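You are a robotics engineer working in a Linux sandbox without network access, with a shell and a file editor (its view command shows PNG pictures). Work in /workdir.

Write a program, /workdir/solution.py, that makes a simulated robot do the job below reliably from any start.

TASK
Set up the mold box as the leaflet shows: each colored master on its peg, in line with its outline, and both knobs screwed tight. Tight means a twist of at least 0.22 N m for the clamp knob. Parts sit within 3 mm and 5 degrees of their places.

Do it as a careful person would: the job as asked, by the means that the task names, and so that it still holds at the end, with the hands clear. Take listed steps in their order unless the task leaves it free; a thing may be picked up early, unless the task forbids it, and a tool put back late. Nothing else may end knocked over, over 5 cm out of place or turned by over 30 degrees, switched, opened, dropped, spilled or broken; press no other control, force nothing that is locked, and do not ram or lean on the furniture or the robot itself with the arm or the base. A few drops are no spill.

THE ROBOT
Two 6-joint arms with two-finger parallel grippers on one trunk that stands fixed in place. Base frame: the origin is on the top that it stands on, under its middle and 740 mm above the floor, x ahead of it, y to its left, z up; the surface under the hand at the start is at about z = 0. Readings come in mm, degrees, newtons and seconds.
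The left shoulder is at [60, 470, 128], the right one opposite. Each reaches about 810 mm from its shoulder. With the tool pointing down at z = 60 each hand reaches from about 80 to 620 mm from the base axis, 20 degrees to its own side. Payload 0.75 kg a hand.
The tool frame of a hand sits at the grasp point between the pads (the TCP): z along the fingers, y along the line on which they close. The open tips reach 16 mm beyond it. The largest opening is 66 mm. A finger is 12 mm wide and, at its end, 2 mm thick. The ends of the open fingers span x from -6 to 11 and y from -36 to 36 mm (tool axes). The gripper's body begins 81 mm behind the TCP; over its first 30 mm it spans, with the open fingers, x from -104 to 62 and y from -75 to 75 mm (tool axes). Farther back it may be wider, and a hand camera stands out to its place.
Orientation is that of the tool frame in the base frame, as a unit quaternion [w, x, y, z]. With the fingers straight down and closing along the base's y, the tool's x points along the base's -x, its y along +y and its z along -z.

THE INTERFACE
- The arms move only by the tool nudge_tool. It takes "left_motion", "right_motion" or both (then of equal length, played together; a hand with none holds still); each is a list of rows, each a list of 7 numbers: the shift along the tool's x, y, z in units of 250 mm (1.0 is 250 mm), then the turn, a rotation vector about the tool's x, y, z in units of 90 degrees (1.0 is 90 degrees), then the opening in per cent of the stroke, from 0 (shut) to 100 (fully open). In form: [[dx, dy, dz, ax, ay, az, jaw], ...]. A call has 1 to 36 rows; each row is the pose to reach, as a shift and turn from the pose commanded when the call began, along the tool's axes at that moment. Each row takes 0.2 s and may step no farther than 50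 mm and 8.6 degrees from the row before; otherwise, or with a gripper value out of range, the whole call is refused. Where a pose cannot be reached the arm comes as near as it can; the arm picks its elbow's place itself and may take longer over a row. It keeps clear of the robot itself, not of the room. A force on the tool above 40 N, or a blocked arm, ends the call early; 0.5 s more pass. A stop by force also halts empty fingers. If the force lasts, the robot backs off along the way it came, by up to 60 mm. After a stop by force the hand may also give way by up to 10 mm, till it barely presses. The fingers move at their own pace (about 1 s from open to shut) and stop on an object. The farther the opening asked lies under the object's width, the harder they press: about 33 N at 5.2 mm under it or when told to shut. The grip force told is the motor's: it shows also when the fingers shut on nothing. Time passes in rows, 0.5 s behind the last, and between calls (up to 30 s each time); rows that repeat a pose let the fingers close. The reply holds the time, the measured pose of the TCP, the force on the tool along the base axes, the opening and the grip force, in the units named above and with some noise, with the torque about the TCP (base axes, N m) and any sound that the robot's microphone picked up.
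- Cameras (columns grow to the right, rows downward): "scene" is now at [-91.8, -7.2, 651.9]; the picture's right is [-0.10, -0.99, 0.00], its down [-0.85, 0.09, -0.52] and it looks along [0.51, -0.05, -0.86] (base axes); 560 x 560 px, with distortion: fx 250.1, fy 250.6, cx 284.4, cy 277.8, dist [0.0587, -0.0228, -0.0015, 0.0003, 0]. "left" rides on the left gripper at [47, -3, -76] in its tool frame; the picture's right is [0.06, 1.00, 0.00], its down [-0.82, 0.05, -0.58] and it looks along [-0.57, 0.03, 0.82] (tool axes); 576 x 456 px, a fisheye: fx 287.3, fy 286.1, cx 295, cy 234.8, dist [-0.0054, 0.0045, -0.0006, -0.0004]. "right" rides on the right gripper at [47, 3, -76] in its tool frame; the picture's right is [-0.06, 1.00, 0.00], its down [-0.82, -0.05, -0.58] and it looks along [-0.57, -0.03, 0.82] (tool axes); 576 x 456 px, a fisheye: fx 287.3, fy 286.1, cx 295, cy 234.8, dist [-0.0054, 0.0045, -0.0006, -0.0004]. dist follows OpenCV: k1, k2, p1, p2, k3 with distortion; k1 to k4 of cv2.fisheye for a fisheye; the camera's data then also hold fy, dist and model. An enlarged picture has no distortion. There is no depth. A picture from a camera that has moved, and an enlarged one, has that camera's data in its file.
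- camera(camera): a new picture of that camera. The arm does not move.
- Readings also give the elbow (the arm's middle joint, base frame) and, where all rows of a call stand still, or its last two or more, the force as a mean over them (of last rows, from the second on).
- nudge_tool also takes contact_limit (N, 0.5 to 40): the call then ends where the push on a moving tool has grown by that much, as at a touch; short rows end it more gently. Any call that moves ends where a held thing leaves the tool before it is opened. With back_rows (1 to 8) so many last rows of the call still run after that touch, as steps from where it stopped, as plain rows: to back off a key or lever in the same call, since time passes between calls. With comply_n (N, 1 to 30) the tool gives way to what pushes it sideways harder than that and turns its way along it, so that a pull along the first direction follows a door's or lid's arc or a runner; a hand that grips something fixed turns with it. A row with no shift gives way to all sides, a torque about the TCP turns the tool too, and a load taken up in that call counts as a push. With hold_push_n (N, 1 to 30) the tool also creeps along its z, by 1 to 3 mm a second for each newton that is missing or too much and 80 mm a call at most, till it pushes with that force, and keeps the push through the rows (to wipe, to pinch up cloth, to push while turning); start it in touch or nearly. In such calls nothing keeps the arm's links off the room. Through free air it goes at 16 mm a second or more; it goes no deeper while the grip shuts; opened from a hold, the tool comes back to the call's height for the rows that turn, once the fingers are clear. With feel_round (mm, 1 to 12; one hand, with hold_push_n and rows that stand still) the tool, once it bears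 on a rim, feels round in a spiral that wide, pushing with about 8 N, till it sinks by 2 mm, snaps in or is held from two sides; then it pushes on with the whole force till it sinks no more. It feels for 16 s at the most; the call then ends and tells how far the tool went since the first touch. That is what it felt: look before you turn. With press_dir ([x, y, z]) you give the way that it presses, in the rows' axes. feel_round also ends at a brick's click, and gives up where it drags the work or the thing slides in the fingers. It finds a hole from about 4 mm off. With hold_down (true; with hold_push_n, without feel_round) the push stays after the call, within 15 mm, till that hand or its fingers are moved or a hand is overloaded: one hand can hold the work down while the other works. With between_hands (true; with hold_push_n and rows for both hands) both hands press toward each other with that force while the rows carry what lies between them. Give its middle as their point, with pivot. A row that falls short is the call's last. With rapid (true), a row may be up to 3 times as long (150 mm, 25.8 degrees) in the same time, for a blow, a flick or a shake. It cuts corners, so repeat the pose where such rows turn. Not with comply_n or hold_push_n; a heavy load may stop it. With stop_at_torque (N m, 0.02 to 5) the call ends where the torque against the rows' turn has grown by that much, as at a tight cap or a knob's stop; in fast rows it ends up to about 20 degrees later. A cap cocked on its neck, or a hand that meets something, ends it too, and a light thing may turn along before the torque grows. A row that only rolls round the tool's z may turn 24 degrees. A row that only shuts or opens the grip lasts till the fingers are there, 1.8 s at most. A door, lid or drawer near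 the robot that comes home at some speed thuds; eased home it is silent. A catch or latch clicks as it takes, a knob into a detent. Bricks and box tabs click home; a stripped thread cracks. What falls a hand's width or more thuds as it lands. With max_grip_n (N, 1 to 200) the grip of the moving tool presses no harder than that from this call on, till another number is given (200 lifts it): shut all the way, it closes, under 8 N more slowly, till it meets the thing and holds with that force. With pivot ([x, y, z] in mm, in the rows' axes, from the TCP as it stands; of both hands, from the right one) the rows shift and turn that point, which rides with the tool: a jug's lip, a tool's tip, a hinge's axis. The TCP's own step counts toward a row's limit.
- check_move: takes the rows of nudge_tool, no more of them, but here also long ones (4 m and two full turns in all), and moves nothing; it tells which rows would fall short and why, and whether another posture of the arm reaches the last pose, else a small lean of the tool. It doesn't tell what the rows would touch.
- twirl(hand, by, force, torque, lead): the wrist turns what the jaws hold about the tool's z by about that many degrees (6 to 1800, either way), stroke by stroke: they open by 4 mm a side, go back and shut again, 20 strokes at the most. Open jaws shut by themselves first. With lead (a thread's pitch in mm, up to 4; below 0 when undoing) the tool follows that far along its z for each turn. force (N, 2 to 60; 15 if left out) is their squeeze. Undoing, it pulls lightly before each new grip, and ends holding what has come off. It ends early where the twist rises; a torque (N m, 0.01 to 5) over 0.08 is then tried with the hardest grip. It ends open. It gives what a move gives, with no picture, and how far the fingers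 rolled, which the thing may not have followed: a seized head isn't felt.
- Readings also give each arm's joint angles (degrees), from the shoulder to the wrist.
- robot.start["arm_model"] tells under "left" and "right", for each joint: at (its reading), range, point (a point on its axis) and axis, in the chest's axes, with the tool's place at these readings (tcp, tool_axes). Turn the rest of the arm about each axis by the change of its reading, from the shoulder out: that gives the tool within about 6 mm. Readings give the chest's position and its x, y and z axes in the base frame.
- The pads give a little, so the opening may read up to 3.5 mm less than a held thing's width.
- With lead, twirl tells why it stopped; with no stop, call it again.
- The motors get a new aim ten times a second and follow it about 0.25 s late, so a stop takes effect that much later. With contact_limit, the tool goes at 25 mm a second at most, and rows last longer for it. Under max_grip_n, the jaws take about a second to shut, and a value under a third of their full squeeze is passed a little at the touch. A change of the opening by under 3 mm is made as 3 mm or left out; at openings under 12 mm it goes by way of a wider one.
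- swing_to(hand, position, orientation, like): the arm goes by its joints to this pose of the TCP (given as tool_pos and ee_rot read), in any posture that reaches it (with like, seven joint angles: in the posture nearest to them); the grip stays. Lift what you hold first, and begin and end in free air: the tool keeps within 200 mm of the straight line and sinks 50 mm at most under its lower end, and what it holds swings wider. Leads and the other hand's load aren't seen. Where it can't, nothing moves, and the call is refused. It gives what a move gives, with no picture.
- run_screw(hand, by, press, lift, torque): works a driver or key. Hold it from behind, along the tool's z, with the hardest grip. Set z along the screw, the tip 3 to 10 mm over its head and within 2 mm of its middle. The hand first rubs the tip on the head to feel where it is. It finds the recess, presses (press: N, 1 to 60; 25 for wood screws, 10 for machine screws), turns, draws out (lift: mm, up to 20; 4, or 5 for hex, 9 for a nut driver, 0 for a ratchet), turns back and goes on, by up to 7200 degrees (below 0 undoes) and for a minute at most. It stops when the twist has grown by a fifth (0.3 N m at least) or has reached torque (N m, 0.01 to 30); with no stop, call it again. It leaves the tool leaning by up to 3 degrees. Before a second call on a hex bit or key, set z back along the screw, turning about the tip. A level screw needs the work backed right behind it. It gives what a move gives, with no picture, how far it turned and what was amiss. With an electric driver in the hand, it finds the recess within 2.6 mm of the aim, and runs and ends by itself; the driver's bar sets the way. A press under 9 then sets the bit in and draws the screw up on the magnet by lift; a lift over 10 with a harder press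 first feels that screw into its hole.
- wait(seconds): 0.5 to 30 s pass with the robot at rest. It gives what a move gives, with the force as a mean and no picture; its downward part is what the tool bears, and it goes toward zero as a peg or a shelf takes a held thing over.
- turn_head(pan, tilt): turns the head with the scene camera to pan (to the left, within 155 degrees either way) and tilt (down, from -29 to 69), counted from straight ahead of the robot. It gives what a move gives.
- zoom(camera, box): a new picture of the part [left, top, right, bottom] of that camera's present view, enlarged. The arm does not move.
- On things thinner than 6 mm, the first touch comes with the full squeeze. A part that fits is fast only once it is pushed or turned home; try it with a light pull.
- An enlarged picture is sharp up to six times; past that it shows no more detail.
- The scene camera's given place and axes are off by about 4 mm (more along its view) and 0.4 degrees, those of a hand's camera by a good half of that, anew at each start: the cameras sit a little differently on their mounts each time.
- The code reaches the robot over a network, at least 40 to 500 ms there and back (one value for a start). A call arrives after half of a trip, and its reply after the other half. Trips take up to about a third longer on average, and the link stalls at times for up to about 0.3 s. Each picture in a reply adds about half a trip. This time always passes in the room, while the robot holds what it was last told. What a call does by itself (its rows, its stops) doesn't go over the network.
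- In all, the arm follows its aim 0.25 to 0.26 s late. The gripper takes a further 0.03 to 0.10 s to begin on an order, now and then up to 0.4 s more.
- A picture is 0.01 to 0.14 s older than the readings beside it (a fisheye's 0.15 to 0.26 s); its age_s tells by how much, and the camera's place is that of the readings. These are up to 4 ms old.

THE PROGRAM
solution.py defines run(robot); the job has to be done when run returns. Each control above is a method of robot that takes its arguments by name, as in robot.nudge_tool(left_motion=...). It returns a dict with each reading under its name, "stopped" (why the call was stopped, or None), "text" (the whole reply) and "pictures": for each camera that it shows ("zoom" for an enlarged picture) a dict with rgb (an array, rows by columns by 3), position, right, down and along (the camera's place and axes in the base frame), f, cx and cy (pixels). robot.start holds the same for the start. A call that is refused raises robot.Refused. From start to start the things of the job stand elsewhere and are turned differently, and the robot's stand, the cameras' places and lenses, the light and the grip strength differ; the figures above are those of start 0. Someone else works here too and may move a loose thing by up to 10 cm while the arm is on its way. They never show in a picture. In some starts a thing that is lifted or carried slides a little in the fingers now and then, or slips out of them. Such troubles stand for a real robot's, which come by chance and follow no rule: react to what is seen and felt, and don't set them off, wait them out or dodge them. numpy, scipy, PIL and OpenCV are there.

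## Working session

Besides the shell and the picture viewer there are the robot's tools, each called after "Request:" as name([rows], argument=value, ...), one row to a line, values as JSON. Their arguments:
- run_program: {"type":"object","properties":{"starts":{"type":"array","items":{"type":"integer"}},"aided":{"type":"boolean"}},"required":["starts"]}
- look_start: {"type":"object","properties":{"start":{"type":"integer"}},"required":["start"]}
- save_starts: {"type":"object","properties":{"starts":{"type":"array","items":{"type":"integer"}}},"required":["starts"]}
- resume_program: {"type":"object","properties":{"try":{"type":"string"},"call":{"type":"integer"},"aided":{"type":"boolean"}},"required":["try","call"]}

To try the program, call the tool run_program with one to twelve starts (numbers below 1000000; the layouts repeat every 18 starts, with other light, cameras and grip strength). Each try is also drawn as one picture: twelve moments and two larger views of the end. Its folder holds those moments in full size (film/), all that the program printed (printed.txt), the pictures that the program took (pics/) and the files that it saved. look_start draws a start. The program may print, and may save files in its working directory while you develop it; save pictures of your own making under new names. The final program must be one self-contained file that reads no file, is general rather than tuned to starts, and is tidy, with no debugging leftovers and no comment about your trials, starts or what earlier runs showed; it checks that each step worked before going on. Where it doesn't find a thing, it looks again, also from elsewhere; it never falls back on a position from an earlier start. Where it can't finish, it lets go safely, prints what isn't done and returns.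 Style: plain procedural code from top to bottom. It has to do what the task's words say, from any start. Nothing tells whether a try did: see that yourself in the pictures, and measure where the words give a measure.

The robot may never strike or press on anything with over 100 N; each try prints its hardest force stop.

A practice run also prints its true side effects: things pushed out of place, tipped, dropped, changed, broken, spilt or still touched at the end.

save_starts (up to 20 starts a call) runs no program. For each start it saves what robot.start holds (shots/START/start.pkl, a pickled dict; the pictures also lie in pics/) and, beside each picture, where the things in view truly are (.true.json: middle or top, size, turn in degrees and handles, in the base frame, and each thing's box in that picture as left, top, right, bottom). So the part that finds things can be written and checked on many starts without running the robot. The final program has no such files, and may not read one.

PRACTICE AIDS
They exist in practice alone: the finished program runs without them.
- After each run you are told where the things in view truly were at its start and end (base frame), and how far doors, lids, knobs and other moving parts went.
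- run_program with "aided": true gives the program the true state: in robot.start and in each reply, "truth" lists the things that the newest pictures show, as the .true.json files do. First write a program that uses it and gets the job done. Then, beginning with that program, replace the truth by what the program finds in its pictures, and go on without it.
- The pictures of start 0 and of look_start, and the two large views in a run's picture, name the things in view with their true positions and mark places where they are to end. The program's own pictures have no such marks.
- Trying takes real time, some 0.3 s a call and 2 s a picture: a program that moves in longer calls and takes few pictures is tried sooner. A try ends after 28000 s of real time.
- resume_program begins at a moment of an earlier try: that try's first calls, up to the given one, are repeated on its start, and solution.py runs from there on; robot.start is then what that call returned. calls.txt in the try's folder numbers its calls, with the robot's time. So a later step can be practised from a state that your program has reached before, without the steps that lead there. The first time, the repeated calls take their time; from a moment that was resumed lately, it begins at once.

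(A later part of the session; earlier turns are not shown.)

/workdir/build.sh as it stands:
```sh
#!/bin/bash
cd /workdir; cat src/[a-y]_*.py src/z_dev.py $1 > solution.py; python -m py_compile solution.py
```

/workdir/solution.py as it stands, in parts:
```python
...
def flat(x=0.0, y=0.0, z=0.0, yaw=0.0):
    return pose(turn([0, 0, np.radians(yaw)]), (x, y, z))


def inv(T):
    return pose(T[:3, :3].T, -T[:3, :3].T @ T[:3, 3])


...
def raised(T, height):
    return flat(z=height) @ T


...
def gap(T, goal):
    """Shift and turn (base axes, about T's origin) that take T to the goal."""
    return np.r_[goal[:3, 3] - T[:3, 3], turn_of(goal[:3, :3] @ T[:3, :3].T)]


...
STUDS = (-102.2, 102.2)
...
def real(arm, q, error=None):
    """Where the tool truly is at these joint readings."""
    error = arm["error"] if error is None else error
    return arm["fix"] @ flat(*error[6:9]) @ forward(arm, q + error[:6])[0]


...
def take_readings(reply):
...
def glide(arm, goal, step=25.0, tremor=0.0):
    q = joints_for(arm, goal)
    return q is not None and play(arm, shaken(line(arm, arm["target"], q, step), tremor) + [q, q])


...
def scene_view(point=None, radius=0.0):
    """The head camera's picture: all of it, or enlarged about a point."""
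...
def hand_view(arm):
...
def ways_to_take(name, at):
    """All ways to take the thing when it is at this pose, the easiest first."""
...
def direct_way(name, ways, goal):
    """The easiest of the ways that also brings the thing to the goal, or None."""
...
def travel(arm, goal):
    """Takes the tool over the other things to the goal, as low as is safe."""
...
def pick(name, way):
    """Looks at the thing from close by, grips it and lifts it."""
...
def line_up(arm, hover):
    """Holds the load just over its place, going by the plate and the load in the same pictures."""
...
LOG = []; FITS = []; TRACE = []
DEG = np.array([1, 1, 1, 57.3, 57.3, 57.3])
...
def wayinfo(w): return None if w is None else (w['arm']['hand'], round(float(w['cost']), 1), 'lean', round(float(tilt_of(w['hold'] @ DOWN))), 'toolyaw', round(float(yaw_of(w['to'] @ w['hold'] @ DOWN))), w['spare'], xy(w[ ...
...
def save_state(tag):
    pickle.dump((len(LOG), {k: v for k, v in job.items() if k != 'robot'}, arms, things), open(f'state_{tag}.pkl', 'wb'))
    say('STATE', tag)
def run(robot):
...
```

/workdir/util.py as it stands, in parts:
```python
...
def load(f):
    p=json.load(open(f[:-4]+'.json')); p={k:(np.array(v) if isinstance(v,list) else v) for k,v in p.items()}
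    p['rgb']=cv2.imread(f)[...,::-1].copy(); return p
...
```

```bash
cd /workdir; cat src/e_look.py src/f_plan.py
```

```text
# ---------------------------------------------------------------- finding things

def add_thing(name, kind, at):
    things[name] = {"kind": kind, "at": at, "seated": False}


def bodies_but(*names):
    return [(BODIES[thing["kind"]], thing["at"]) for name, thing in things.items()
            if name not in names and thing["at"] is not None]


def scene_view(point=None, radius=0.0):
    """The head camera's picture: all of it, or enlarged about a point."""
    if point is None:
        picture = job["overview"] = job["robot"].camera(camera="scene")["pictures"]["scene"]
    else:
        whole = dict(job["overview"], at=job["scene fix"] @ camera_pose(job["overview"]))
        size = min(whole["rgb"].shape[:2]) / 2
        half = np.clip(radius * whole["f"] / moved(inv(whole["at"]), point)[2], size / 6, size - 1)
        x, y = np.clip(project(whole, point), half, 2 * size - half - 1)
        box = [int(round(v)) for v in (x - half, y - half, x + half, y + half)]
        picture = job["robot"].zoom(camera="scene", box=box)["pictures"]["zoom"]
    fingers = [(gripper_body(arm["width"], 4, housing=False), real(arm, arm["q"])) for arm in arms.values()]
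    return make_view(picture, job["scene fix"] @ camera_pose(picture), fingers)


def hand_view(arm):
    picture = job["robot"].camera(camera=arm["hand"])["pictures"][arm["hand"]]
    exact = solve(arm, camera_pose(picture) @ inv(arm["mount"]), arm["q"])
    arm["q"] = arm["q"] if exact is None else exact
    view = make_view(picture, None)
    place_view(arm, view)
    return view


def place_view(arm, view):
    view["at"] = eye(arm, arm["q"], arm["error"])
    view["cover"] = [(gripper_body(arm["width"], 2), real(arm, arm["q"]))]


def blobs(view, colour, size, height, count):
    """The places on the table where a patch of about this colour and size stands out, the clearest first."""
    cell = 3.0
    grid = np.stack(np.meshgrid(np.arange(-60, 690, cell), np.arange(-600, 600, cell), [height], indexing="ij"), -1)[:, :, 0]
    pixels = project(view, grid)
    rows, columns = view["image"].shape[:2]
    shown = (pixels > 0).all(-1) & (pixels < (columns - 1, rows - 1)).all(-1)
    hiding = view["cover"] + [(BODIES[things[name]["kind"]], things[name]["at"]) for name in ("leaflet", "mast")]
    shown &= (cast(view["at"][:3, 3], grid.reshape(-1, 3), hiding)[0] > 1).reshape(shown.shape)
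    seen = colours_at(view["image"], pixels) * job["white balance"].get(view.get("model"), 1.0)
    want = tone(np.array(COLOURS[colour]))
    off = tone(seen) - want
    unlike = np.sum(off[..., 1:] ** 2, -1) / (0.13 + 0.2 * length(want[1:])) ** 2
    unlike += (np.maximum(np.abs(off[..., 0] + 0.1) - 0.45, 0) / 0.25) ** 2
    like = (np.exp(-unlike / 2) * shown).astype(np.float32)
    score = cv2.GaussianBlur(like, (0, 0), size / cell) - 1.3 * cv2.GaussianBlur(like, (0, 0), 2.6 * size / cell)
    found = []
    while len(found) < count and score.max() > 0.15 / (1 + size / 10) ** 1.5:
        place = grid[np.unravel_index(score.argmax(), score.shape)]
        score[np.linalg.norm(grid - place, axis=-1) < 3 * size] = 0
        for _ in range(4):
            near = np.linalg.norm(grid - place, axis=-1) < 2.4 * size
            place = np.average(grid[near], axis=0, weights=like[near] ** 2 + 1e-9)
        found.append(place * (1, 1, 0))
    return found


def identify(view, body, guesses, others, search, turns, known):
    """Fits the body from the most promising of several guesses."""
    ranked = []
    for guess in guesses:
        points = edge_points(view, body, guess, others)
        if len(points["edge"]) >= 12:
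            ranked.append(best_shift(view, points, guess, search, turns))
    fits = [fit([view], body, T, known, others, reach=6) for _, T in sorted(ranked, key=lambda r: -r[0])[:4]]
    return max(fits, key=lambda found: found["share"], default={"share": 0.0, "number": 0})


def all_round(place, period, heights=(0,), step=24.0):
    return [flat(place[0], place[1], z, yaw) for z in heights
            for yaw in np.linspace(0, period, int(np.ceil(period / step)), endpoint=False)]


def find_plate():
    """Finds the base plate, and sets the head camera right by it: the plate lies level on the table."""
    view = scene_view()
    guesses = [flat(x, y, 0, yaw) for x in (200, 330) for y in (-70, 70) for yaw in (-90, 90)]
    found = identify(view, BODIES["plate"], guesses, [], 70, (-10, -5, 0, 5, 10), belief((40, 40, 0.3), (0.1, 0.1, 10)))
    if found["share"] < 0.4:
        return False
    table = colours_at(view["image"], project(view, moved(found["at"], at_height(ring(175, 200), 0)))[None])[0]
    job["white balance"] = {view.get("model"): COLOURS["table"] / np.median(table, axis=0)}
    view = scene_view(found["at"][:3, 3], 150)
    found = identify(view, BODIES["plate"], [found["at"] @ flat(yaw=yaw) for yaw in (0, 180)], [], 10, (-2, 0, 2),
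                     belief(12, 1))
    if found["share"] < 0.5:
        return False
    found = fit([view], BODIES["plate"], found["at"], belief(12, 0.5))
    camera, middle = view["at"][:3, 3], found["at"][:3, 3]
    middle = middle + (camera - middle) * (middle[2] - PLATE_LEVEL) / (middle[2] - camera[2])
    add_thing("plate", "plate", flat(*middle, yaw_of(found["at"])))
    job["scene fix"] = things["plate"]["at"] @ inv(found["at"])
    return True


def find_leaflet(view):
    guesses = [flat(500, y, 0, -90) for y in (-130, 0, 130)]
    found = identify(view, BODIES["leaflet"], guesses, [], 90, np.arange(-20, 21, 4), belief((30, 30, 0.3), (0.1, 0.1, 10)))
    add_thing("leaflet", "leaflet", found["at"] if found["share"] > 0.3 else None)
    return found["share"] > 0.3


def find_rack(view):
    """Finds the rack by the walls that still stand in it."""
    walls = {name: thing["slot"] for name, thing in things.items() if thing.get("slot") is not None}
    body = joined([(BODIES["rack"], np.eye(4))] + [(BODIES[things[name]["kind"]], T) for name, T in walls.items()])
    others = bodies_but("rack", *walls)
    for place in blobs(view, "short wall", 50, 30, 2):
        found = identify(scene_view(place, 190), body, all_round(place, 360, step=15), others, 60, (-5, 0, 5),
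                         belief((20, 20, 2), (0.3, 0.3, 10)))
        if found["share"] > 0.4:
            things["rack"]["at"] = found["at"]
            for name, T in walls.items():
                things[name]["at"] = found["at"] @ T
            return True
    return False


def find_part(name, view, enlarge=True):
    """Finds a master, a knob or the frame anywhere in the view."""
    kind, others = things[name]["kind"], bodies_but(name)
    size, heights = (55, (14, 0)) if kind == "frame" else (10, (0,))
    taken = [thing["at"][:2, 3] for other, thing in things.items()
             if other != name and thing["kind"] == kind and thing["at"] is not None]
    for place in blobs(view, kind, size, 14, 6 if kind == "knob" else 3):
        if any(length(place[:2] - spot) < 25 for spot in taken):
            continue
        close = scene_view(place, 3 * size) if enlarge else view
        found = identify(close, BODIES[kind], all_round(place, 360 / SYMMETRY[kind], heights), others, 5 + size * 0.6,
                         (-8, 0, 8), belief((10, 10, 2), (0.3, 0.3, 15)))
        if found["share"] > 0.4 and found["number"] > 15:
            things[name]["at"] = found["at"]
            return True
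    return False


def sight_plate(arm, view, search=0):
    """Sets the arm's model right by the plate in the hand camera's view."""
    plate, error, q = things["plate"]["at"], arm["error"], arm["q"]
    arm["fix"] = np.eye(4)
    place_view(arm, view)
    steps = np.sqrt(np.diag(arm["doubt"])) * 0.1
    slopes = np.stack([gap(plate, view["at"] @ inv(eye(arm, q, error + step)) @ plate) for step in np.diag(steps)], 1) / steps
    expected = slopes @ arm["doubt"] @ slopes.T + np.linalg.inv(belief(1.0, 0.25))
    known = np.linalg.inv(expected)
    riding = [name for name, thing in things.items() if thing["seated"]]
    body = joined([(BODIES[things[name]["kind"]], inv(plate) @ things[name]["at"]) for name in ["plate"] + riding])
    body["edges"], body["inks"] = BODIES["plate"]["edges"], BODIES["plate"]["inks"]
    others = bodies_but("plate", arm["load"], *riding)
    if arm["load"]:
        others.append((BODIES[things[arm["load"]]["kind"]], real(arm, q) @ arm["held"]))
    found = fit([view], body, plate, known, others, reach=14 if search else 9, search=search, turns=(-6, -3, 0, 3, 6))
    if search:
        found = fit([view], body, found["at"], known, others)
    if found["share"] < 0.4 or found["number"] < 50:
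        return False
    gain = arm["doubt"] @ slopes.T @ known
    arm["error"] = error + gain @ gap(plate, found["at"])
    arm["doubt"] = 1.03 * (arm["doubt"] - gain @ (expected - np.linalg.inv(found["known"])) @ gain.T)
    arm["fix"] = plate @ inv(found["at"]) @ view["at"] @ inv(eye(arm, q, arm["error"]))
    place_view(arm, view)
    return True


# ---------------------------------------------------------------- planning grips and ways

# x and y of the place between the pads, height of the fingertips, direction of closing, width there
GRIPS = {
    "hexagon": [(0, 0, 3.5, 90, 32)],
    "drop": [(0, -1.5, 3.5, 0, 29), (0, -1.5, 3.5, 180, 29), (0, 2.9, 3.5, 90, 37), (0, 2.9, 3.5, 270, 37)],
    "star": [(0, 3.3, 3.5, 90, 35), (0, 3.3, 3.5, 270, 35)],
    "heart": [(0, 4, 3.5, 0, 37), (0, 4, 3.5, 180, 37), (0, -1.9, 3.5, 90, 34), (0, -1.9, 3.5, 270, 34)],
    "knob": [(0, 0, 4, 0, 33.5)],
    "long wall": [(-24, 0, 26, 90, 8)],
    "short wall": [(-22, 0, 19, 90, 8)],
    "frame": [(-10, 57.4, 0.5, 90, 14), (10, 57.4, 0.5, 270, 14)],
}
FLAT_SIDED = ("hexagon", "long wall", "short wall", "frame")
# how far above its seat a part first can touch something
ENTRY = {"hexagon": 9, "drop": 9, "star": 9, "heart": 9, "knob": 4, "long wall": 11, "short wall": 45, "frame": 22}
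SKINS = {kind: skin(BODIES[kind]) for kind in GRIPS}
GRIPPERS = {opening: (gripper_body(opening), skin(gripper_body(opening))) for opening in range(0, 69, 2)}


def obstacles_but(*names):
    """The other things, each with the margin to keep from it, and all their corners."""
    found = [(BODIES[thing["kind"]], thing["at"], 0 if thing["kind"] in (*GRIPS, "plate", "rack", "rest") else 8)
             for name, thing in things.items() if name not in names and thing["at"] is not None]
    return [(body, T, margin, moved(T, corners(body))) for body, T, margin in found]


def room(tool, opening, obstacles, load=None):
    """How near the gripper, with the points of its load, comes to the obstacles; 40 mm at most."""
    gripper, points = GRIPPERS[2 * int(np.ceil(opening / 2))]
    points = moved(tool, points if load is None else np.vstack([points, load]))
    low, high, nearest, tips = points.min(0) - 48, points.max(0) + 48, 40.0, []
    for body, T, margin, ends in obstacles:
        if (ends.max(0) > low).all() and (ends.min(0) < high).all():
            nearest = min(nearest, distance(body, T, points) - margin)
            tips.append(ends)
    return min(nearest, distance(gripper, tool, np.vstack(tips))) if tips else nearest


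def grip_pose(grip, lean):
    """The tool's pose in the thing's frame; it leans about the line of closing."""
    x, y, tips, angle, _ = grip
    return flat(x, y, tips + 5 + 0.07 * abs(lean), angle - 90) @ DOWN @ pose(turn([0, np.radians(lean), 0])) @ flat(-3, 0, -11)


def awkwardness(arm, tool, lift, opening, obstacles):
    q, above = joints_for(arm, tool), joints_for(arm, raised(tool, lift))
    if q is None or above is None or max(abs(q[5]), abs(above[5])) > np.radians(160):
        return np.inf
    space = min(room(raised(tool, height), opening, obstacles) for height in (5, lift))
    stretch = length(wrist_from_shoulder(arm, raised(tool, lift)))
    if space < 1.5 or stretch > REACH:
        return np.inf
    return (5 / space) ** 2 + (max(stretch - 530, 0) / 45) ** 2 + (q[5] / 2.6) ** 4


def easiest_turn(arm, kind, at, hold, lift, opening, obstacles):
    """Of the thing's equivalent poses, the one that the arm gets at most easily, with its cost."""
    poses = [at @ flat(yaw=360 * k / SYMMETRY[kind]) for k in range(SYMMETRY[kind])]
    costs = [awkwardness(arm, T @ hold, lift, opening, obstacles) for T in poses]
    return min(costs), poses[int(np.argmin(costs))]


def ways_to_take(name, at):
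    """All ways to take the thing when it is at this pose, the easiest first."""
    kind, obstacles, ways = things[name]["kind"], obstacles_but(name), []
    for arm in arms.values():
        for grip in GRIPS[kind]:
            for lean in (0, -14, 14, -26, 26):
                hold = grip_pose(grip, lean)
                for spare in (18, 9):
                    cost, turned = easiest_turn(arm, kind, at, hold, 30, grip[4] + spare, obstacles)
                    if cost < 3 or (cost < np.inf and spare == 9):
                        ways.append({"arm": arm, "hold": hold, "width": grip[4], "spare": spare, "from": turned,
                                     "cost": cost + (lean / 14) ** 2 * 0.7 + (18 - spare) / 6})
                        break
    return sorted(ways, key=lambda way: way["cost"])


def direct_way(name, ways, goal):
    """The easiest of the ways that also brings the thing to the goal, or None."""
    kind, obstacles, best = things[name]["kind"], obstacles_but(name), {"cost": np.inf}
    for way in ways:
        if way["cost"] < best["cost"]:
            cost, turned = easiest_turn(way["arm"], kind, goal, way["hold"], ENTRY[kind] + 10, way["width"] + 7, obstacles)
            if way["cost"] + 1.5 * cost < best["cost"]:
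                best = dict(way, cost=way["cost"] + 1.5 * cost, to=turned)
    return best if best["cost"] < np.inf else None


def free_spots(name):
    """Poses on the bare table that both hands reach, each with how cramped it is, the roomiest first."""
    kind, obstacles, spots = things[name]["kind"], obstacles_but(name), []
    for x in range(80, 441, 20):
        for y in range(-240, 241, 30):
            far = max(length((x, y) - arm["points"][1, :2]) for arm in arms.values())
            for spot in all_round((x, y), 360 / SYMMETRY[kind], step=45) if far < 640 else []:
                points = moved(spot, SKINS[kind][::6])
                space = min(distance(body, T, points) - margin for body, T, margin, _ in obstacles)
                if space > 9:
                    spots.append(((25 / min(space, 45)) ** 2 + (max(far - 520, 0) / 45) ** 2, spot))
    return sorted(spots, key=lambda entry: entry[0])


def relay_way(name, ways, seat):
    """A way to a free place on the table from where the thing can be brought to its seat, or None."""
    best = None
    for crowding, spot in free_spots(name)[:40]:
        if best and best["cost"] < crowding + 2.5:
            break
        first = direct_way(name, ways, spot)
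        second = first and direct_way(name, ways_to_take(name, spot), seat)
        if second and (best is None or first["cost"] + second["cost"] + crowding < best["cost"]):
            best = dict(first, cost=first["cost"] + second["cost"] + crowding)
    return best


def travel(arm, goal):
    """Takes the tool over the other things to the goal, as low as is safe."""
    end, start = joints_for(arm, goal), real(arm, arm["target"])
    if end is None:
        return False
    obstacles = obstacles_but(arm["load"])
    load = moved(arm["held"], SKINS[things[arm["load"]]["kind"]]) if arm["load"] else None
    step, best = 24.0 if arm["load"] else 36.0, (-np.inf, None)
    for rise, detour in [(rise, detour) for detour in (False, True) for rise in (0, 20, 40, 65, 100, 150)]:
        top = max(start[2, 3], goal[2, 3]) + rise
        stops = [joints_for(arm, within_reach(arm, raised(T, top - T[2, 3]))) for T in (start, goal)]
        if detour and stops[0] is not None and stops[1] is not None:
            middle = real(arm, (stops[0] + stops[1]) / 2)
            middle[:2, 3] = 270, (start[1, 3] + goal[1, 3]) / 2
            stops.insert(1, joints_for(arm, within_reach(arm, middle)))
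        if any(q is None for q in stops):
            continue
        across = [q for a, b in zip(stops, stops[1:]) for q in line(arm, a, b, step)]
        space = min(room(real(arm, q), max(arm["jaw"], arm["width"]), obstacles, load) for q in across)
        if space - rise / 50 > best[0]:
            best = (space - rise / 50, line(arm, arm["target"], stops[0], step) + across + line(arm, stops[-1], end, step))
        if space > 16:
            break
    return best[0] > 0 and play(arm, best[1] + [end, end])
```

```bash
cd /workdir; cat src/g_job.py src/z_dev.py; cat replay.py; ls runs/011_start0 runs/011_start3 | head -60
```

```text
# ---------------------------------------------------------------- handling

def rest_pose(arm):
    return flat(300, 400 * SIDES[arm["hand"]], 240) @ DOWN


def park(arm):
    if length(real(arm, arm["target"])[:3, 3] - rest_pose(arm)[:3, 3]) > 40:
        arm["fix"] = np.eye(4)
        travel(arm, rest_pose(arm))
    if arm["lost"]:
        swing(arm, arm["target"])


def make_room_for(arm):
    for other in arms.values():
        if other is not arm:
            park(other)


def calibrate(arm):
    """Looks at the plate from several sides to learn where the arm truly is."""
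    side, middle, sighted = SIDES[arm["hand"]], things["plate"]["at"][:3, 3], 0
    make_room_for(arm)
    for x, y, z, yaw, roll, pitch in ((0, 50, 150, -30, 0, 0), (-30, 70, 140, -120, -12, 0), (10, 40, 130, -190, 0, 12),
                                      (-50, 20, 170, -80, 15, -10), (20, 60, 130, 10, 0, -14), (-20, 50, 130, 70, 10, 0)):
        tool = flat(*(middle + (x, y * side, z)), yaw * side) @ DOWN @ pose(turn(np.radians([roll * side, pitch, 0])))
        if travel(arm, within_reach(arm, tool)):
            sighted += sight_plate(arm, hand_view(arm), search=35 if sighted < 3 else 10)
    return sighted >= 3


def sight_thing(arm, name):
    """Takes the pose of a thing that lies about where expected from the hand camera."""
    thing, view = things[name], hand_view(arm)
    known = belief((8, 8, 2), (0.8, 0.8, 8))
    found = fit([view], BODIES[thing["kind"]], thing["at"], known, bodies_but(name), search=13, turns=(-12, -6, 0, 6, 12))
    if found["share"] > 0.4 and found["number"] > 20:
        thing["at"] = found["at"]
        return True
    return False


def holding(arm):
    return arm["width"] > 3


def sight_load(arm, views):
    """Measures how the held thing sits in the fingers."""
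    tool, kind = real(arm, arm["q"]), things[arm["load"]]["kind"]
    known = belief((1.5, 1.5, 0.8), (0.5, 1.0, 0.6 if kind in FLAT_SIDED else 5), tool)
    found = fit(views, BODIES[kind], tool @ arm["held"], known, bodies_but(arm["load"]), search=6, turns=(-8, -4, 0, 4, 8))
    if found["share"] > 0.3 and found["number"] > 20:
        arm["held"] = inv(tool) @ found["at"]
        return True
    return False


def let_go(arm, spare=7.0, rise=40.0):
    """Opens the fingers a little and draws them up out of the way."""
    if arm["load"]:
        things[arm["load"]]["at"] = real(arm, arm["q"]) @ arm["held"]
    set_jaws(arm, arm["width"] + 2 + spare)
    arm["load"] = None
    glide(arm, within_reach(arm, raised(real(arm, arm["target"]), rise)), 5, 1.1)


def pick(name, way):
    """Looks at the thing from close by, grips it and lifts it."""
    arm, thing, hold = way["arm"], things[name], way["hold"]
    make_room_for(arm)
    arm.update(fix=np.eye(4), jaw=way["width"] + way["spare"])
    thing["at"] = way["from"]
    height = 45 if thing["kind"] in OUTLINES else 75
    if not travel(arm, within_reach(arm, raised(thing["at"] @ hold, height))):
        return False
    if not sight_thing(arm, name):
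        thing["doubtful"] = True
        return False
    tool = thing["at"] @ hold
    clear = corners(BODIES[thing["kind"]])[:, 2].max() - moved(hold, (3, 0, 16))[2] + 8
    if not (settle(arm, raised(tool, clear), 1.5) and glide(arm, tool, 3, 1.15)):
        return False
    set_jaws(arm, 0)
    if not -6 < arm["width"] - way["width"] < 3:
        let_go(arm, 16)
        return False
    off = gap(np.eye(4), inv(tool) @ real(arm, arm["q"])) * (1, 0, 1, 0, 1, thing["kind"] not in FLAT_SIDED)
    arm.update(load=name, held=inv(hold @ stepped(np.eye(4), off)))
    thing.update(slot=None, seated=False)
    return glide(arm, raised(tool, 30), 4, 1.1)


def set_down(arm, spot):
    """Stands the held thing on the table."""
    if not (travel(arm, raised(spot, 25) @ inv(arm["held"])) and holding(arm)):
        return False
    sight_load(arm, [hand_view(arm)])
    settle(arm, raised(spot, 12) @ inv(arm["held"]), 2)
    glide(arm, raised(spot, -5) @ inv(arm["held"]), 2, 1.1)
    let_go(arm, 12)
    return True


def unload(arm):
    """Frees the hand: what it still holds goes onto a free place on the table."""
    name = arm["load"]
    if holding(arm):
        obstacles = obstacles_but(name)
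        for _, spot in free_spots(name)[:60]:
            cost, turned = easiest_turn(arm, things[name]["kind"], spot, inv(arm["held"]), 30, arm["width"] + 14, obstacles)
            if cost < 10 and set_down(arm, turned):
                return
            if not holding(arm):
                break
    if not holding(arm):
        arm["load"] = None
        things[name].update(at=None, doubtful=True)


def line_up(arm, hover):
    """Holds the load just over its place, going by the plate and the load in the same pictures."""
    kind = things[arm["load"]]["kind"]
    for _ in range(3):
        views = [hand_view(arm)]
        if not holding(arm):
            return False
        sight_plate(arm, views[0])
        if kind not in OUTLINES:
            views.append(scene_view(hover[:3, 3], 140))
        sight_load(arm, views)
        off = gap(real(arm, arm["q"]) @ arm["held"], hover)
        if length(off[:2]) < 0.6 and length(off[3:]) < 0.01:
            break
        if not settle(arm, hover @ inv(arm["held"]), 0.6, 4):
            return False
        if length(off[:2]) < 2.5 and length(off[3:]) < 0.02:
            break
    return True


def press_home(arm, seat):
    """Lowers the load onto its seat with a light push, feeling round where it sticks; gives the height left."""
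    def height():
        return (real(arm, arm["q"]) @ arm["held"])[2, 3] - seat[2, 3]

    left, stuck = height(), 0
    while left > 1.5 and stuck < 3:
        goal = raised(seat, max(left - (7 if stuck else 13), -6))
        turns = np.linspace(0, 1, 29)[1:]
        spiral = [flat(*(0.5 + stuck) * np.sin(np.pi * t) * ring(1, 1, 1080 * t)[0]) for t in turns] if stuck else []
        path = [joints_for(arm, shift @ goal @ inv(arm["held"])) for shift in [np.eye(4)] + spiral]
        if any(q is None for q in path):
            break
        if not play(arm, shaken(line(arm, arm["target"], path[0], 1.8) + path + [path[-1]] * 2, 1.2) + [path[-1]]):
            break
        stuck = 0 if height() < left - 3 else stuck + 1
        left = height()
    return left


def put(arm, seat):
    """Brings the held thing to its seat and lets it go there."""
    kind = things[arm["load"]]["kind"]
    hover = raised(seat, ENTRY[kind] + 7)
    if not travel(arm, within_reach(arm, raised(hover, 8) @ inv(arm["held"]))):
        return False
    for _ in range(3):
        if not line_up(arm, hover):
            return False
        if press_home(arm, seat) < 3:
            let_go(arm)
            return True
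        glide(arm, hover @ inv(arm["held"]), 4, 1.2)
    return False


def sits_right(arm, name, seat):
    """Looks whether the thing is on its seat."""
    thing, views = things[name], [hand_view(arm)]
    sight_plate(arm, views[0])
    if thing["kind"] not in OUTLINES:
        views.append(scene_view(seat[:3, 3], 140))
    found = fit(views, BODIES[thing["kind"]], thing["at"], belief((2, 2, 3), (1.5, 1.5, 5)), bodies_but(name),
                search=5, turns=(-8, -4, 0, 4, 8))
    if found["share"] < 0.3:
        thing["doubtful"] = True
        return False
    off = gap(found["at"], seat)
    thing["at"] = found["at"]
    thing["seated"] = length(off[:2]) < 2.2 and abs(off[2]) < 3 and tilt_of(found["at"]) < 4 and abs(off[5]) < np.radians(2.5)
    return thing["seated"]


def look_again(name):
    """Looks for a thing that is not where it was."""
    for arm in arms.values():
        park(arm)
    thing = things[name]
    thing["doubtful"] = not (find_rack(scene_view()) if thing.get("slot") is not None else find_part(name, scene_view()))
    return not thing["doubtful"]


def bring(name, seat):
    """Gets one part onto its seat, by way of the other hand where one alone does not reach."""
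    thing = things[name]
    for _ in range(4):
        if (thing.get("doubtful") or thing["at"] is None) and not look_again(name):
            continue
        ways = ways_to_take(name, thing["at"])
        way = direct_way(name, ways, seat)
        relay = relay_way(name, ways, seat) if way is None or way["cost"] > 8 else None
        if relay and (way is None or relay["cost"] + 4 < way["cost"]):
            if pick(name, relay):
                set_down(relay["arm"], relay["to"])
        elif way and pick(name, way) and put(way["arm"], way["to"]) and sits_right(way["arm"], name, way["to"]):
            return True
        for arm in arms.values():
            if arm["load"]:
                unload(arm)
            if arm["load"]:
                return False
    return False


def survey():
    add_thing("mast", "mast", np.eye(4))
    for hand, arm in arms.items():
        add_thing(hand + " foot", "arm foot", flat(*arm["points"][0, :2]))
    if not find_plate():
        return False
    view = scene_view()
    find_leaflet(view)
    add_thing("rack", "rack", None)
    for name, y in (("short wall 1", -63), ("long wall 1", -21), ("short wall 2", 21), ("long wall 2", 63)):
        add_thing(name, name[:-2], None)
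        things[name]["slot"] = flat(0, y, 6)
    find_rack(view)
    for name in ("frame", *PEGS, "knob 1", "knob 2"):
        add_thing(name, name.split()[0], None)
        find_part(name, view)
    add_thing("rest", "rest", None if things["frame"]["at"] is None else raised(things["frame"]["at"], -14))
    return True


def begin(robot):
    things.clear()
    job.update({"robot": robot, "scene fix": np.eye(4)})
    arms.update({hand: new_arm(robot.start, hand) for hand in SIDES})
    take_readings(robot.start)
    for arm in arms.values():
        swing(arm, joints_for(arm, rest_pose(arm)))


def seats():
    plate = things["plate"]["at"]
    steps = [(kind, plate @ flat(*peg, 16)) for kind, peg in PEGS.items()]
    steps += [("long wall 2", plate @ flat(0, 54.5, 10)), ("long wall 1", plate @ flat(0, -54.5, 10))]
    steps += [("short wall 2", plate @ flat(74.5, 0, 10, 90)), ("short wall 1", plate @ flat(-74.5, 0, 10, 90))]
    return steps + [("frame", plate @ flat(0, 0, 55))]


# ================================================================ DEV
import pickle, time, sys, traceback, os
np.set_printoptions(precision=1, suppress=True, linewidth=200)
LOG = []; FITS = []; TRACE = []
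DEG = np.array([1, 1, 1, 57.3, 57.3, 57.3])
def say(*a):
    TRACE.append(f'[{len(LOG)}] ' + ' '.join(str(x) for x in a))
class Rec:
    def __init__(s, robot):
        s.robot = robot; s.start = robot.start; s.Refused = robot.Refused
    def __getattr__(s, name):
        def call(**k):
            try:
                r = getattr(s.robot, name)(**k)
            except s.Refused as e:
                LOG.append((name, k, str(e))); say('REFUSED', name, e); raise
            LOG.append((name, k, r))
            if r.get('stopped') or 'out of reach' in r['text']: say('STOP', name, r.get('stopped'), r['text'][:200].replace('\n', ' '))
            return r
        return call
def traced(name, show):
    f = globals()[name]
    def g(*a, **k):
        t = time.process_time(); r = f(*a, **k)
        say(name, show(r, *a, **k), '(%.1fs)' % (time.process_time() - t) if time.process_time() - t > 1.5 else '')
        return r
    globals()[name] = g
_fit = fit
def fit(views, body, guess, known, others=(), **k):
    r = _fit(views, body, guess, known, others, **k)
    caller = sys._getframe(1).f_code.co_name
    FITS.append((len(LOG), caller, [dict(v) for v in views], body, r['at'], list(others), r['share'], guess))
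    if caller not in ('<listcomp>', 'identify'): say('  fit#%d' % (len(FITS) - 1), caller, '%.2f' % r['share'], r['number'], gap(guess, r['at']) * DEG)
    return r
def xy(T): return None if T is None else np.r_[T[:3, 3], yaw_of(T)]
def wayinfo(w): return None if w is None else (w['arm']['hand'], round(float(w['cost']), 1), 'lean', round(float(tilt_of(w['hold'] @ DOWN))), 'toolyaw', round(float(yaw_of(w['to'] @ w['hold'] @ DOWN))), w['spare'], xy(w['to']))
traced('identify', lambda r, *a, **k: ('%.2f' % r['share'], r['number'], xy(r.get('at'))))
traced('find_part', lambda r, name, *a, **k: (name, r))
traced('relay_way', lambda r, *a: wayinfo(r))
traced('pick', lambda r, name, way: (name, r, wayinfo(way), way['arm']['width']))
traced('travel', lambda r, arm, goal: (r, arm['hand'], goal[:3, 3], gap(real(arm, arm['q']), goal)[:3]))
traced('settle', lambda r, arm, goal, *a: (r, gap(real(arm, arm['q']), goal) * DEG, np.degrees(arm['bias']) * 10))
traced('press_home', lambda r, arm, seat: ('%.1f' % r, gap(seat, real(arm, arm['q']) @ arm['held']) * DEG))
traced('sits_right', lambda r, arm, name, seat: (name, r, gap(seat, things[name]['at']) * DEG))
traced('calibrate', lambda r, arm: (r, arm['error'] * np.r_[[57.3] * 6, [1] * 6, [57.3] * 3]))
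for _n in ('put', 'set_down', 'unload', 'look_again', 'bring'):
    traced(_n, lambda r, *a: (a[0] if isinstance(a[0], str) else '', r))
_play = play
def play(arm, path, **k):
    r = _play(arm, path, **k)
    if sys._getframe(1).f_code.co_name == 'press_home':
        L = LOG[-1][2]; seat = sys._getframe(1).f_locals['seat']
        say('  push', len(path), gap(seat, real(arm, arm['q']) @ arm['held']) * DEG, 'F', np.array(L[arm['hand'] + '_force']), 'w', arm['width'])
    return r
def save_state(tag):
    pickle.dump((len(LOG), {k: v for k, v in job.items() if k != 'robot'}, arms, things), open(f'state_{tag}.pkl', 'wb'))
    say('STATE', tag)
def run(robot):
    r = Rec(robot)
    try:
        dev_main(r)
    except Exception:
        say(traceback.format_exc()); print(traceback.format_exc()[-600:])
    finally:
        if type(robot).__name__ != 'Replay':
            bare = lambda r: r if isinstance(r, str) else dict(r, pictures={c: dict(p, rgb=None) for c, p in r['pictures'].items()})
            pickle.dump((bare(robot.start), [(n, k, bare(r)) for n, k, r in LOG]), open('log.pkl', 'wb'))
            open('trace.txt', 'w').write('\n'.join(TRACE) + '\n')
"""python replay.py RUN [main.py]: runs the run's own solution (or the current source with that main) on the logged replies."""
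import sys, pickle, glob, json, numpy as np, cv2
run_dir='/workdir/runs/'+sys.argv[1]
if len(sys.argv)>2 and sys.argv[2].endswith('.py'): code=''.join(open(f).read() for f in sorted(glob.glob('/workdir/src/[a-z]_*.py')))+open(sys.argv[2]).read()
else: code=open(run_dir+'/solution.py').read()
exec(code)
class Done(BaseException): pass
class Replay:
    replay=True
    class Refused(Exception): pass
    def __init__(s,upto=10**9): s.start,s.log=pickle.load(open(run_dir+'/log.pkl','rb')); s.k=0; s.upto=upto; s.files=sorted((f for f in glob.glob(run_dir+'/pics/*.png') if not f.split('/')[-1].startswith('000_')),key=lambda f:int(f.split('/')[-1].split('_')[0])); s.f=0
    def __getattr__(s,name):
        def call(**k):
            if s.k>=min(len(s.log),s.upto): raise Done()
            n,a,r=s.log[s.k]
            if n!=name: print('diverged at',s.k,n,name); raise Done()
            s.k+=1
            if isinstance(r,str): raise s.Refused(r)
            for p in r['pictures'].values(): p['rgb']=cv2.imread(s.files[s.f])[...,::-1].copy(); s.f+=1
            return r
        return call
save_state=lambda tag:None
def replay(upto=10**9):
    try: run(Replay(upto))
    except Done: pass
def overlay(view,body,T,others=(),scale=1):
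    im=cv2.resize(view['rgb'],None,fx=scale,fy=scale,interpolation=cv2.INTER_CUBIC)
    pts=edge_points(view,body,T,list(others))
    if len(pts['edge']):
        place,like=find_edges(view,pts,3); ok=((like>.2)&(abs(place)<1.3)).any(1)
        for p,o in zip(pts['pixel'],ok): cv2.circle(im,tuple(np.round(((p+.5)*scale-.5)*16).astype(int)),18,(0,255,0) if o else (255,0,0),-1,cv2.LINE_AA,4)
    return im
def tile(ims,cols,out='/workdir/pics/a.png'):
    H=max(i.shape[0] for i in ims); W=max(i.shape[1] for i in ims); M=np.zeros(((len(ims)+cols-1)//cols*H,cols*W,3),'u1')
    for k,i in enumerate(ims): M[k//cols*H:k//cols*H+i.shape[0],k%cols*W:k%cols*W+i.shape[1]]=i
    cv2.imwrite(out,M[...,::-1])
def show(ids,cols=3,crop=None,scale=1):
    ims=[]
    for k in ids:
        n,caller,views,body,T,others,share,guess=FITS[k]
        for v in views:
            im=overlay(v,body,T,others,scale)
            if crop:
                c=np.clip(project(v,moved(T,corners(body).mean(0)))*scale,crop,np.array(im.shape[1::-1])-crop).astype(int); im=im[c[1]-crop:c[1]+crop,c[0]-crop:c[0]+crop].copy()
            cv2.putText(im,'%d %s %.2f'%(k,caller,share),(3,14),0,.5,(255,0,255),1); ims.append(im)
    tile(ims,cols)
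if __name__=='__main__':
    rest=[a for a in sys.argv[2:] if not a.endswith('.py')]
    exec(rest[0] if rest else 'replay(); print("\\n".join(TRACE))')
runs/011_start0:
calls.txt
film
film.png
log.pkl
pics
printed.txt
solution.py
state_cal.pkl
state_drop.pkl
state_end.pkl
state_frame.pkl
state_heart.pkl
state_hexagon.pkl
state_longwall1.pkl
state_longwall2.pkl
state_shortwall1.pkl
state_shortwall2.pkl
state_star.pkl
trace.txt

runs/011_start3:
calls.txt
film
film.png
log.pkl
pics
printed.txt
solution.py
state_cal.pkl
state_drop.pkl
state_end.pkl
state_frame.pkl
state_heart.pkl
state_hexagon.pkl
state_longwall1.pkl
state_longwall2.pkl
state_shortwall1.pkl
state_shortwall2.pkl
state_star.pkl
trace.txt
```

View /workdir/start0/pics/000_scene.png

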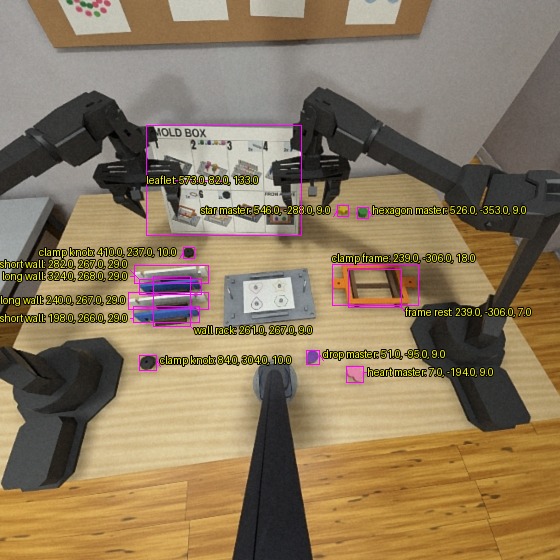

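```bash
cd /workdir; tail -5 runs/011_start0/calls.txt | cut -c1-200; head -3 runs/011_start0/calls.txt | cut -c1-200; tail -3 runs/011_start3/calls.txt | cut -c1-200; python - <<'E'
import pickle,numpy as np
np.set_printoptions(precision=1,suppress=True)
for r in ('011_start0','011_start3'):
    n,job,arms,things=pickle.load(open(f'runs/{r}/state_end.pkl','rb'))
    print(n,job.keys())
    for k,t in things.items(): print(k,None if t['at'] is None else t['at'][:3,3],t['seated'],end='; ')
    print()
E
nproc; free -g | head -2
```

```text
298 880.9 s nudge_tool
299 883.5 s nudge_tool
300 883.6 s camera
301 883.9 s zoom
302 888.8 s nudge_tool
1 1.4 s swing_to
2 3.1 s swing_to
3 3.2 s camera
274 819.3 s camera
275 820.1 s zoom
276 825.3 s nudge_tool
302 dict_keys(['scene fix', 'overview', 'white balance'])
mast [0. 0. 0.] False; left foot [ 60.  469.8   0. ] False; right foot [  60.  -470.2    0. ] False; plate [240.1   4.9   2. ] False; leaflet [487.1 100.    0. ] False; rack [265.2 272.3   0.4] False; short wall 1 [241.4  79.1  10.4] True; long wall 1 [185.7   4.   13.1] True; short wall 2 [241.5 -70.6  12.5] True; long wall 2 [295.7   4.5  10.3] True; frame [240.3   5.8  58.7] True; hexagon [215.3 -29.1  18.3] True; drop [213.2  39.7  16.5] True; star [262.1 -29.5  18.3] True; heart [263.8  39.5  18.6] True; knob 1 [ 87.3 308.8  -0.3] False; knob 2 [415.  242.5  -0.6] False; rest [ 244.9 -301.8    0.6] False; 
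276 dict_keys(['scene fix', 'overview', 'white balance'])
mast [0. 0. 0.] False; left foot [ 60. 470.   0.] False; right foot [  60. -470.    0.] False; plate [296.2 -48.9   2. ] False; leaflet [547.1 -94.8   0. ] False; rack [175.5 231.6   0.5] False; short wall 1 [296.8  25.2  12.8] True; long wall 1 [241.9 -49.6  12.8] True; short wall 2 [ 296.4 -124.3   12. ] True; long wall 2 [351.3 -49.   12.4] True; frame [296.6 -49.2  57.7] True; hexagon [271.4 -82.7  18.2] True; drop [269.1 -14.7  17.5] True; star [318.6 -82.9  18.3] True; heart [319.9 -14.5  17.3] True; knob 1 [488.1 310.4  -0.6] False; knob 2 [457.1   1.9  -0.7] False; rest [ 346.2 -320.5    0.5] False; 
2
               total        used        free      shared  buff/cache   available
Mem:               3           0           3           0           0           3
```

View /workdir/runs/011_start0/film.png

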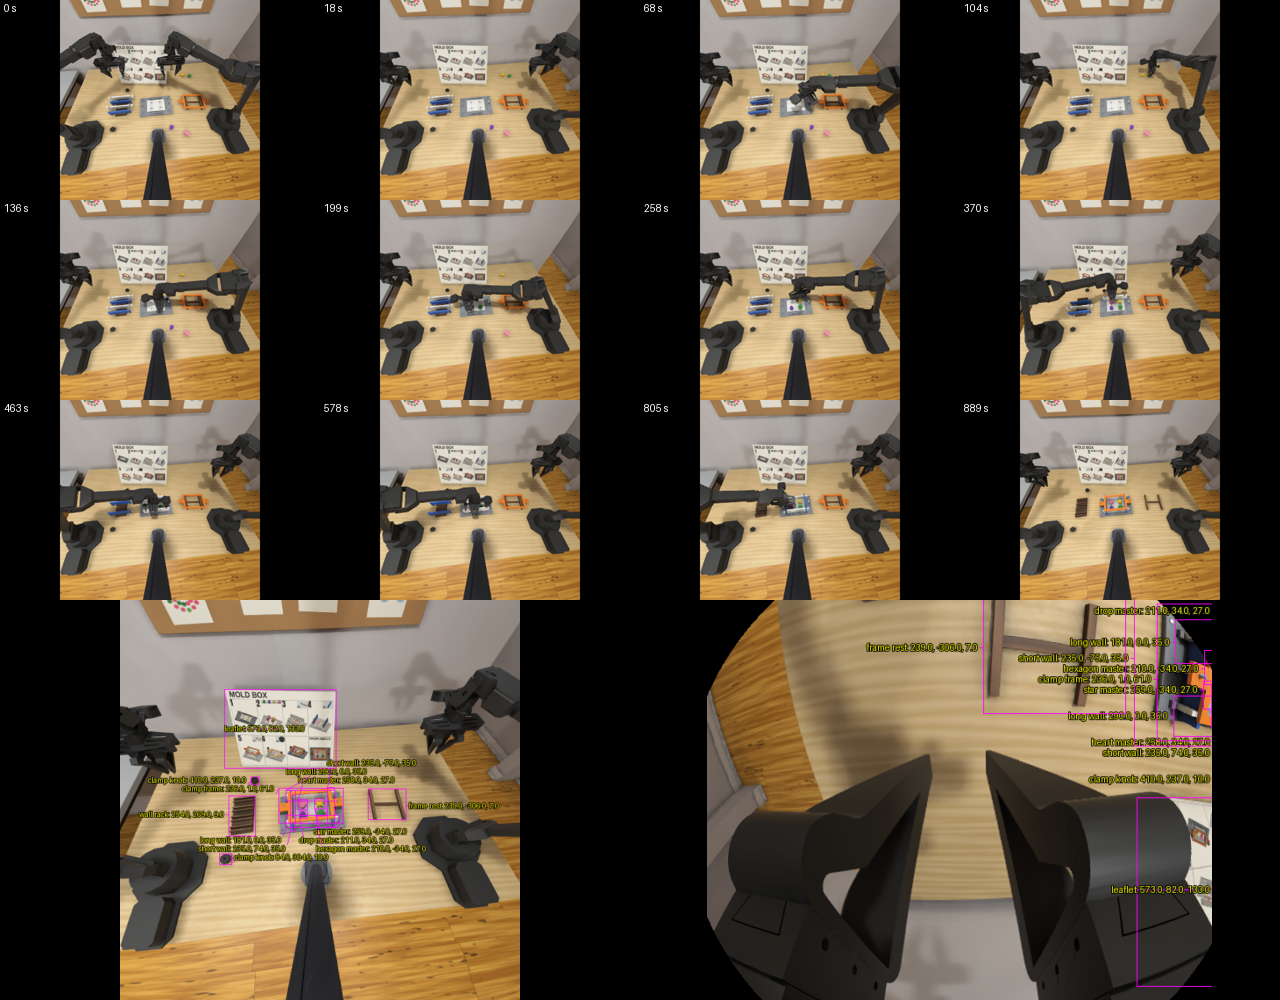

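```bash
cd /workdir; cat > embed.py <<'E'
"""python embed.py RUN TAG main.py : builds solution.py with that state embedded (load_state(robot))."""
import sys,pickle,base64,zlib,subprocess
n,job,arms,things=pickle.load(open(f'/workdir/runs/{sys.argv[1]}/state_{sys.argv[2]}.pkl','rb'))
job=dict(job); job['overview']=dict(job['overview'],rgb=job['overview']['rgb'].shape)
blob=base64.b64encode(zlib.compress(pickle.dumps((job,arms,things)))).decode()
open('/workdir/_main.py','w').write(f'''
def load_state(robot):
    import base64,zlib
    j,a,t=pickle.loads(zlib.decompress(base64.b64decode("{blob}")))
    j['overview']['rgb']=np.zeros(j['overview']['rgb'],'u1')
    job.update(j,robot=robot); arms.update(a); things.clear(); things.update(t)
'''+open(sys.argv[3]).read())
subprocess.run(['/workdir/build.sh','_main.py'])
print('resume at call',n)
E
cat > main3.py <<'E'
def dev_main(robot):
    load_state(robot)
    name='knob 2'; plate=things['plate']['at']
    seat=max((plate@flat(x,0,73) for x in STUDS),key=lambda T:T[1,3])
    way=direct_way(name,ways_to_take(name,things[name]['at']),seat)
    arm=way['arm']; seat=way['to']
    print(pick(name,way),wayinfo(way))
    hover=raised(seat,11)
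    print(travel(arm,raised(hover,8)@inv(arm['held'])), line_up(arm,hover))
    scene_view(seat[:3,3],40)
    save_state('hover')
    for h in (4,0,-4,-8,-12):
        glide(arm,raised(seat,h)@inv(arm['held']),1.8,1.2)
        print(h,gap(seat,real(arm,arm['q'])@arm['held'])*DEG,LOG[-1][2]['left_force'])
    hand_view(arm); scene_view(seat[:3,3],40)
    save_state('down')
    for by in (360,720):
        r=take_readings(robot.twirl(hand=arm['hand'],by=by,force=15,torque=0.3,lead=1.0))
        print(r['text'][:900]); print({k:v for k,v in r.items() if k not in ('text','pictures') and not k.startswith(('left','right','chest'))})
        print(gap(seat,real(arm,arm['q'])@arm['held'])*DEG)
        hand_view(arm); scene_view(seat[:3,3],40)
E
python embed.py 011_start0 end main3.py
```

```text
resume at call 302
```

Request:
resume_program(try="011_start0", call=302)

```text
start 0: the program ran to its end; ended at 1047 s after 25 calls; force stops 0; side effects: none; picture: runs/012_start0/film.png
truly, at the start (base frame, mm): heart master middle [7.0, -194.0, 9.0], turned 49.0 degrees; star master middle [546.0, -288.0, 9.0], turned -133.0 degrees; drop master middle [51.0, -95.0, 9.0], turned 44.0 degrees; hexagon master middle [526.0, -353.0, 9.0], turned -165.0 degrees; long wall middle [240.0, 267.0, 29.0], turned -89.0 degrees; short wall middle [198.0, 266.0, 29.0], turned -89.0 degrees; long wall middle [324.0, 268.0, 29.0], turned -89.0 degrees; short wall middle [282.0, 267.0, 29.0], turned -89.0 degrees; clamp frame middle [239.0, -306.0, 18.0], turned -95.0 degrees; clamp knob middle [84.0, 304.0, 10.0], turned 170.0 degrees; clamp knob middle [410.0, 237.0, 10.0], turned -169.0 degrees; wall rack middle [261.0, 267.0, 9.0], turned -89.0 degrees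; leaflet middle [573.0, 82.0, 133.0], turned -97.0 degrees; frame rest middle [239.0, -306.0, 7.0], turned -95.0 degrees
truly, at the end (base frame, mm): heart master middle [258.0, 34.0, 27.0], turned -90.0 degrees; star master middle [259.0, -34.0, 27.0], turned -90.0 degrees; drop master middle [211.0, 34.0, 27.0], turned -91.0 degrees; hexagon master middle [210.0, -34.0, 27.0], turned -150.0 degrees; long wall middle [181.0, 0.0, 35.0], turned -90.0 degrees; short wall middle [235.0, 74.0, 35.0], turned 0.0 degrees; long wall middle [290.0, 0.0, 35.0], turned -90.0 degrees; short wall middle [235.0, -75.0, 35.0], turned 0.0 degrees; clamp frame middle [236.0, 0.0, 61.0], turned -90.0 degrees; clamp knob middle [84.0, 304.0, 10.0], turned 170.0 degrees; clamp knob middle [235.0, 102.0, 80.0], turned -51.0 degrees; wall rack middle [254.0, 269.0, 9.0], turned -88.0 degrees; frame rest middle [239.0, -306.0, 7.0], turned -95.0 degrees; leaflet middle [573.0, 82.0, 133.0], turned -97.0 degrees
True ('left', 0.2, 'lean', 0, 'toolyaw', -26, 18, array([239.8, 107.1,  75. ,  64.5]))
True True
4 [ 0.4  1.5  5.  -0.1 -0.1 -0.2] [-1.5, 4.1, -1.7]
0 [-0.5  1.1  0.   0.1  0.  -0.1] [-1.4, 3.6, -2.2]
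-4 [ 0.8 -1.  -2.6 -0.2 -0.3  0. ] [2.1, -4.7, 3.9]
-8 [ 0.1 -1.2 -3.3 -0.4 -0.1 -0.1] [1.3, -2.2, 6.4]
-12 [ 0.1 -1.2 -3.4 -0.7 -0.3  0. ] [-1.1, 1.4, 10.4]
clock: 991.6
left_tool_pos: [236.3, 103.3, 85.3]
left_ee_rot: [0.0, 0.992, -0.13, 0.003]
left_force: [-0.4, 0.5, 0.5]
left_mean force: [-0.17, 0.61, 1.2]
left_wrist_torque: [0.1, -0.03, 0.06]
left_width: 65.9
left_grip_force: 0.1
left_joint angles: [64.5, 14.1, 0.0, 99.4, -0.4, 66.2, -130.3]
left_elbow: [116.1, 351.9, 405.1]
right_tool_pos: [292.2, -403.3, 238.7]
right_ee_rot: [-0.008, -0.007, 1.0, 0.011]
right_force: [0.1, 0.5, 0.2]
right_mean force: [0.07, 0.03, 0.18]
right_wrist_torque: [0.01, 0.0, -0.01]
right_width: 22.2
right_grip_force: 0.1
right_joint angles: [14.8, -21.8, 0.0, 110.0, 1.5, 92.5, 14.0]
right_elbow: [5.8, -484.1, 429.1]
chest position: [0.0, -0.2, 127.7]
chest axes: [[1.0, 0.0, 0.0], [0.0, 1.0, 0.0], [0.0, 0.0, 1.0]]
head pan, tilt: [-6.0, 58.8]
fingers rolled: 214.0
strokes: 5
{'stopped': None, 'clock': 991.6, 'head pan, tilt': [-6.0, 58.8], 'fingers rolled': 214.0, 'strokes': 5}
[   3.5   -2.   -13.     1.8   -0.4 -170.4]
clock: 1047.0
left_tool_pos: [233.4, 102.7, 82.1]
left_ee_rot: [-0.007, 0.913, 0.407, 0.002]
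left_force: [-1.3, 1.5, 0.5]
left_mean force: [-1.03, 1.82, 0.42]
left_wrist_torque: [0.06, 0.08, -0.06]
left_width: 65.9
left_grip_force: 0.0
left_joint angles: [64.9, 14.8, 0.0, 98.9, -0.2, 67.0, -67.1]
left_elbow: [116.9, 348.1, 403.2]
right_tool_pos: [292.1, -403.4, 238.8]
right_ee_rot: [-0.008, -0.007, 1.0, 0.011]
right_force: [0.3, 1.0, -0.3]
right_mean force: [0.03, 0.09, -0.06]
right_wrist_torque: [0.01, -0.02, -0.05]
right_width: 22.2
right_grip_force: 0.0
right_joint angles: [14.7, -21.8, 0.0, 110.0, 1.5, 92.5, 14.0]
right_elbow: [5.0, -484.1, 429.0]
chest position: [0.0, -0.2, 127.7]
chest axes: [[1.0, 0.0, 0.0], [0.0, 1.0, 0.0], [0.0, 0.0, 1.0]]
head pan, tilt: [-6.0, 58.8]
fingers rolled: 5.0
strokes: 2
stopped: the twist at the wrist rose to the torque asked for
{'stopped': 'the twist at the wrist rose to the torque asked for', 'clock': 1047.0, 'head pan, tilt': [-6.0, 58.8], 'fingers rolled': 5.0, 'strokes': 2}
[  -0.4    0.8  -16.2    1.3    0.6 -107.5]
```

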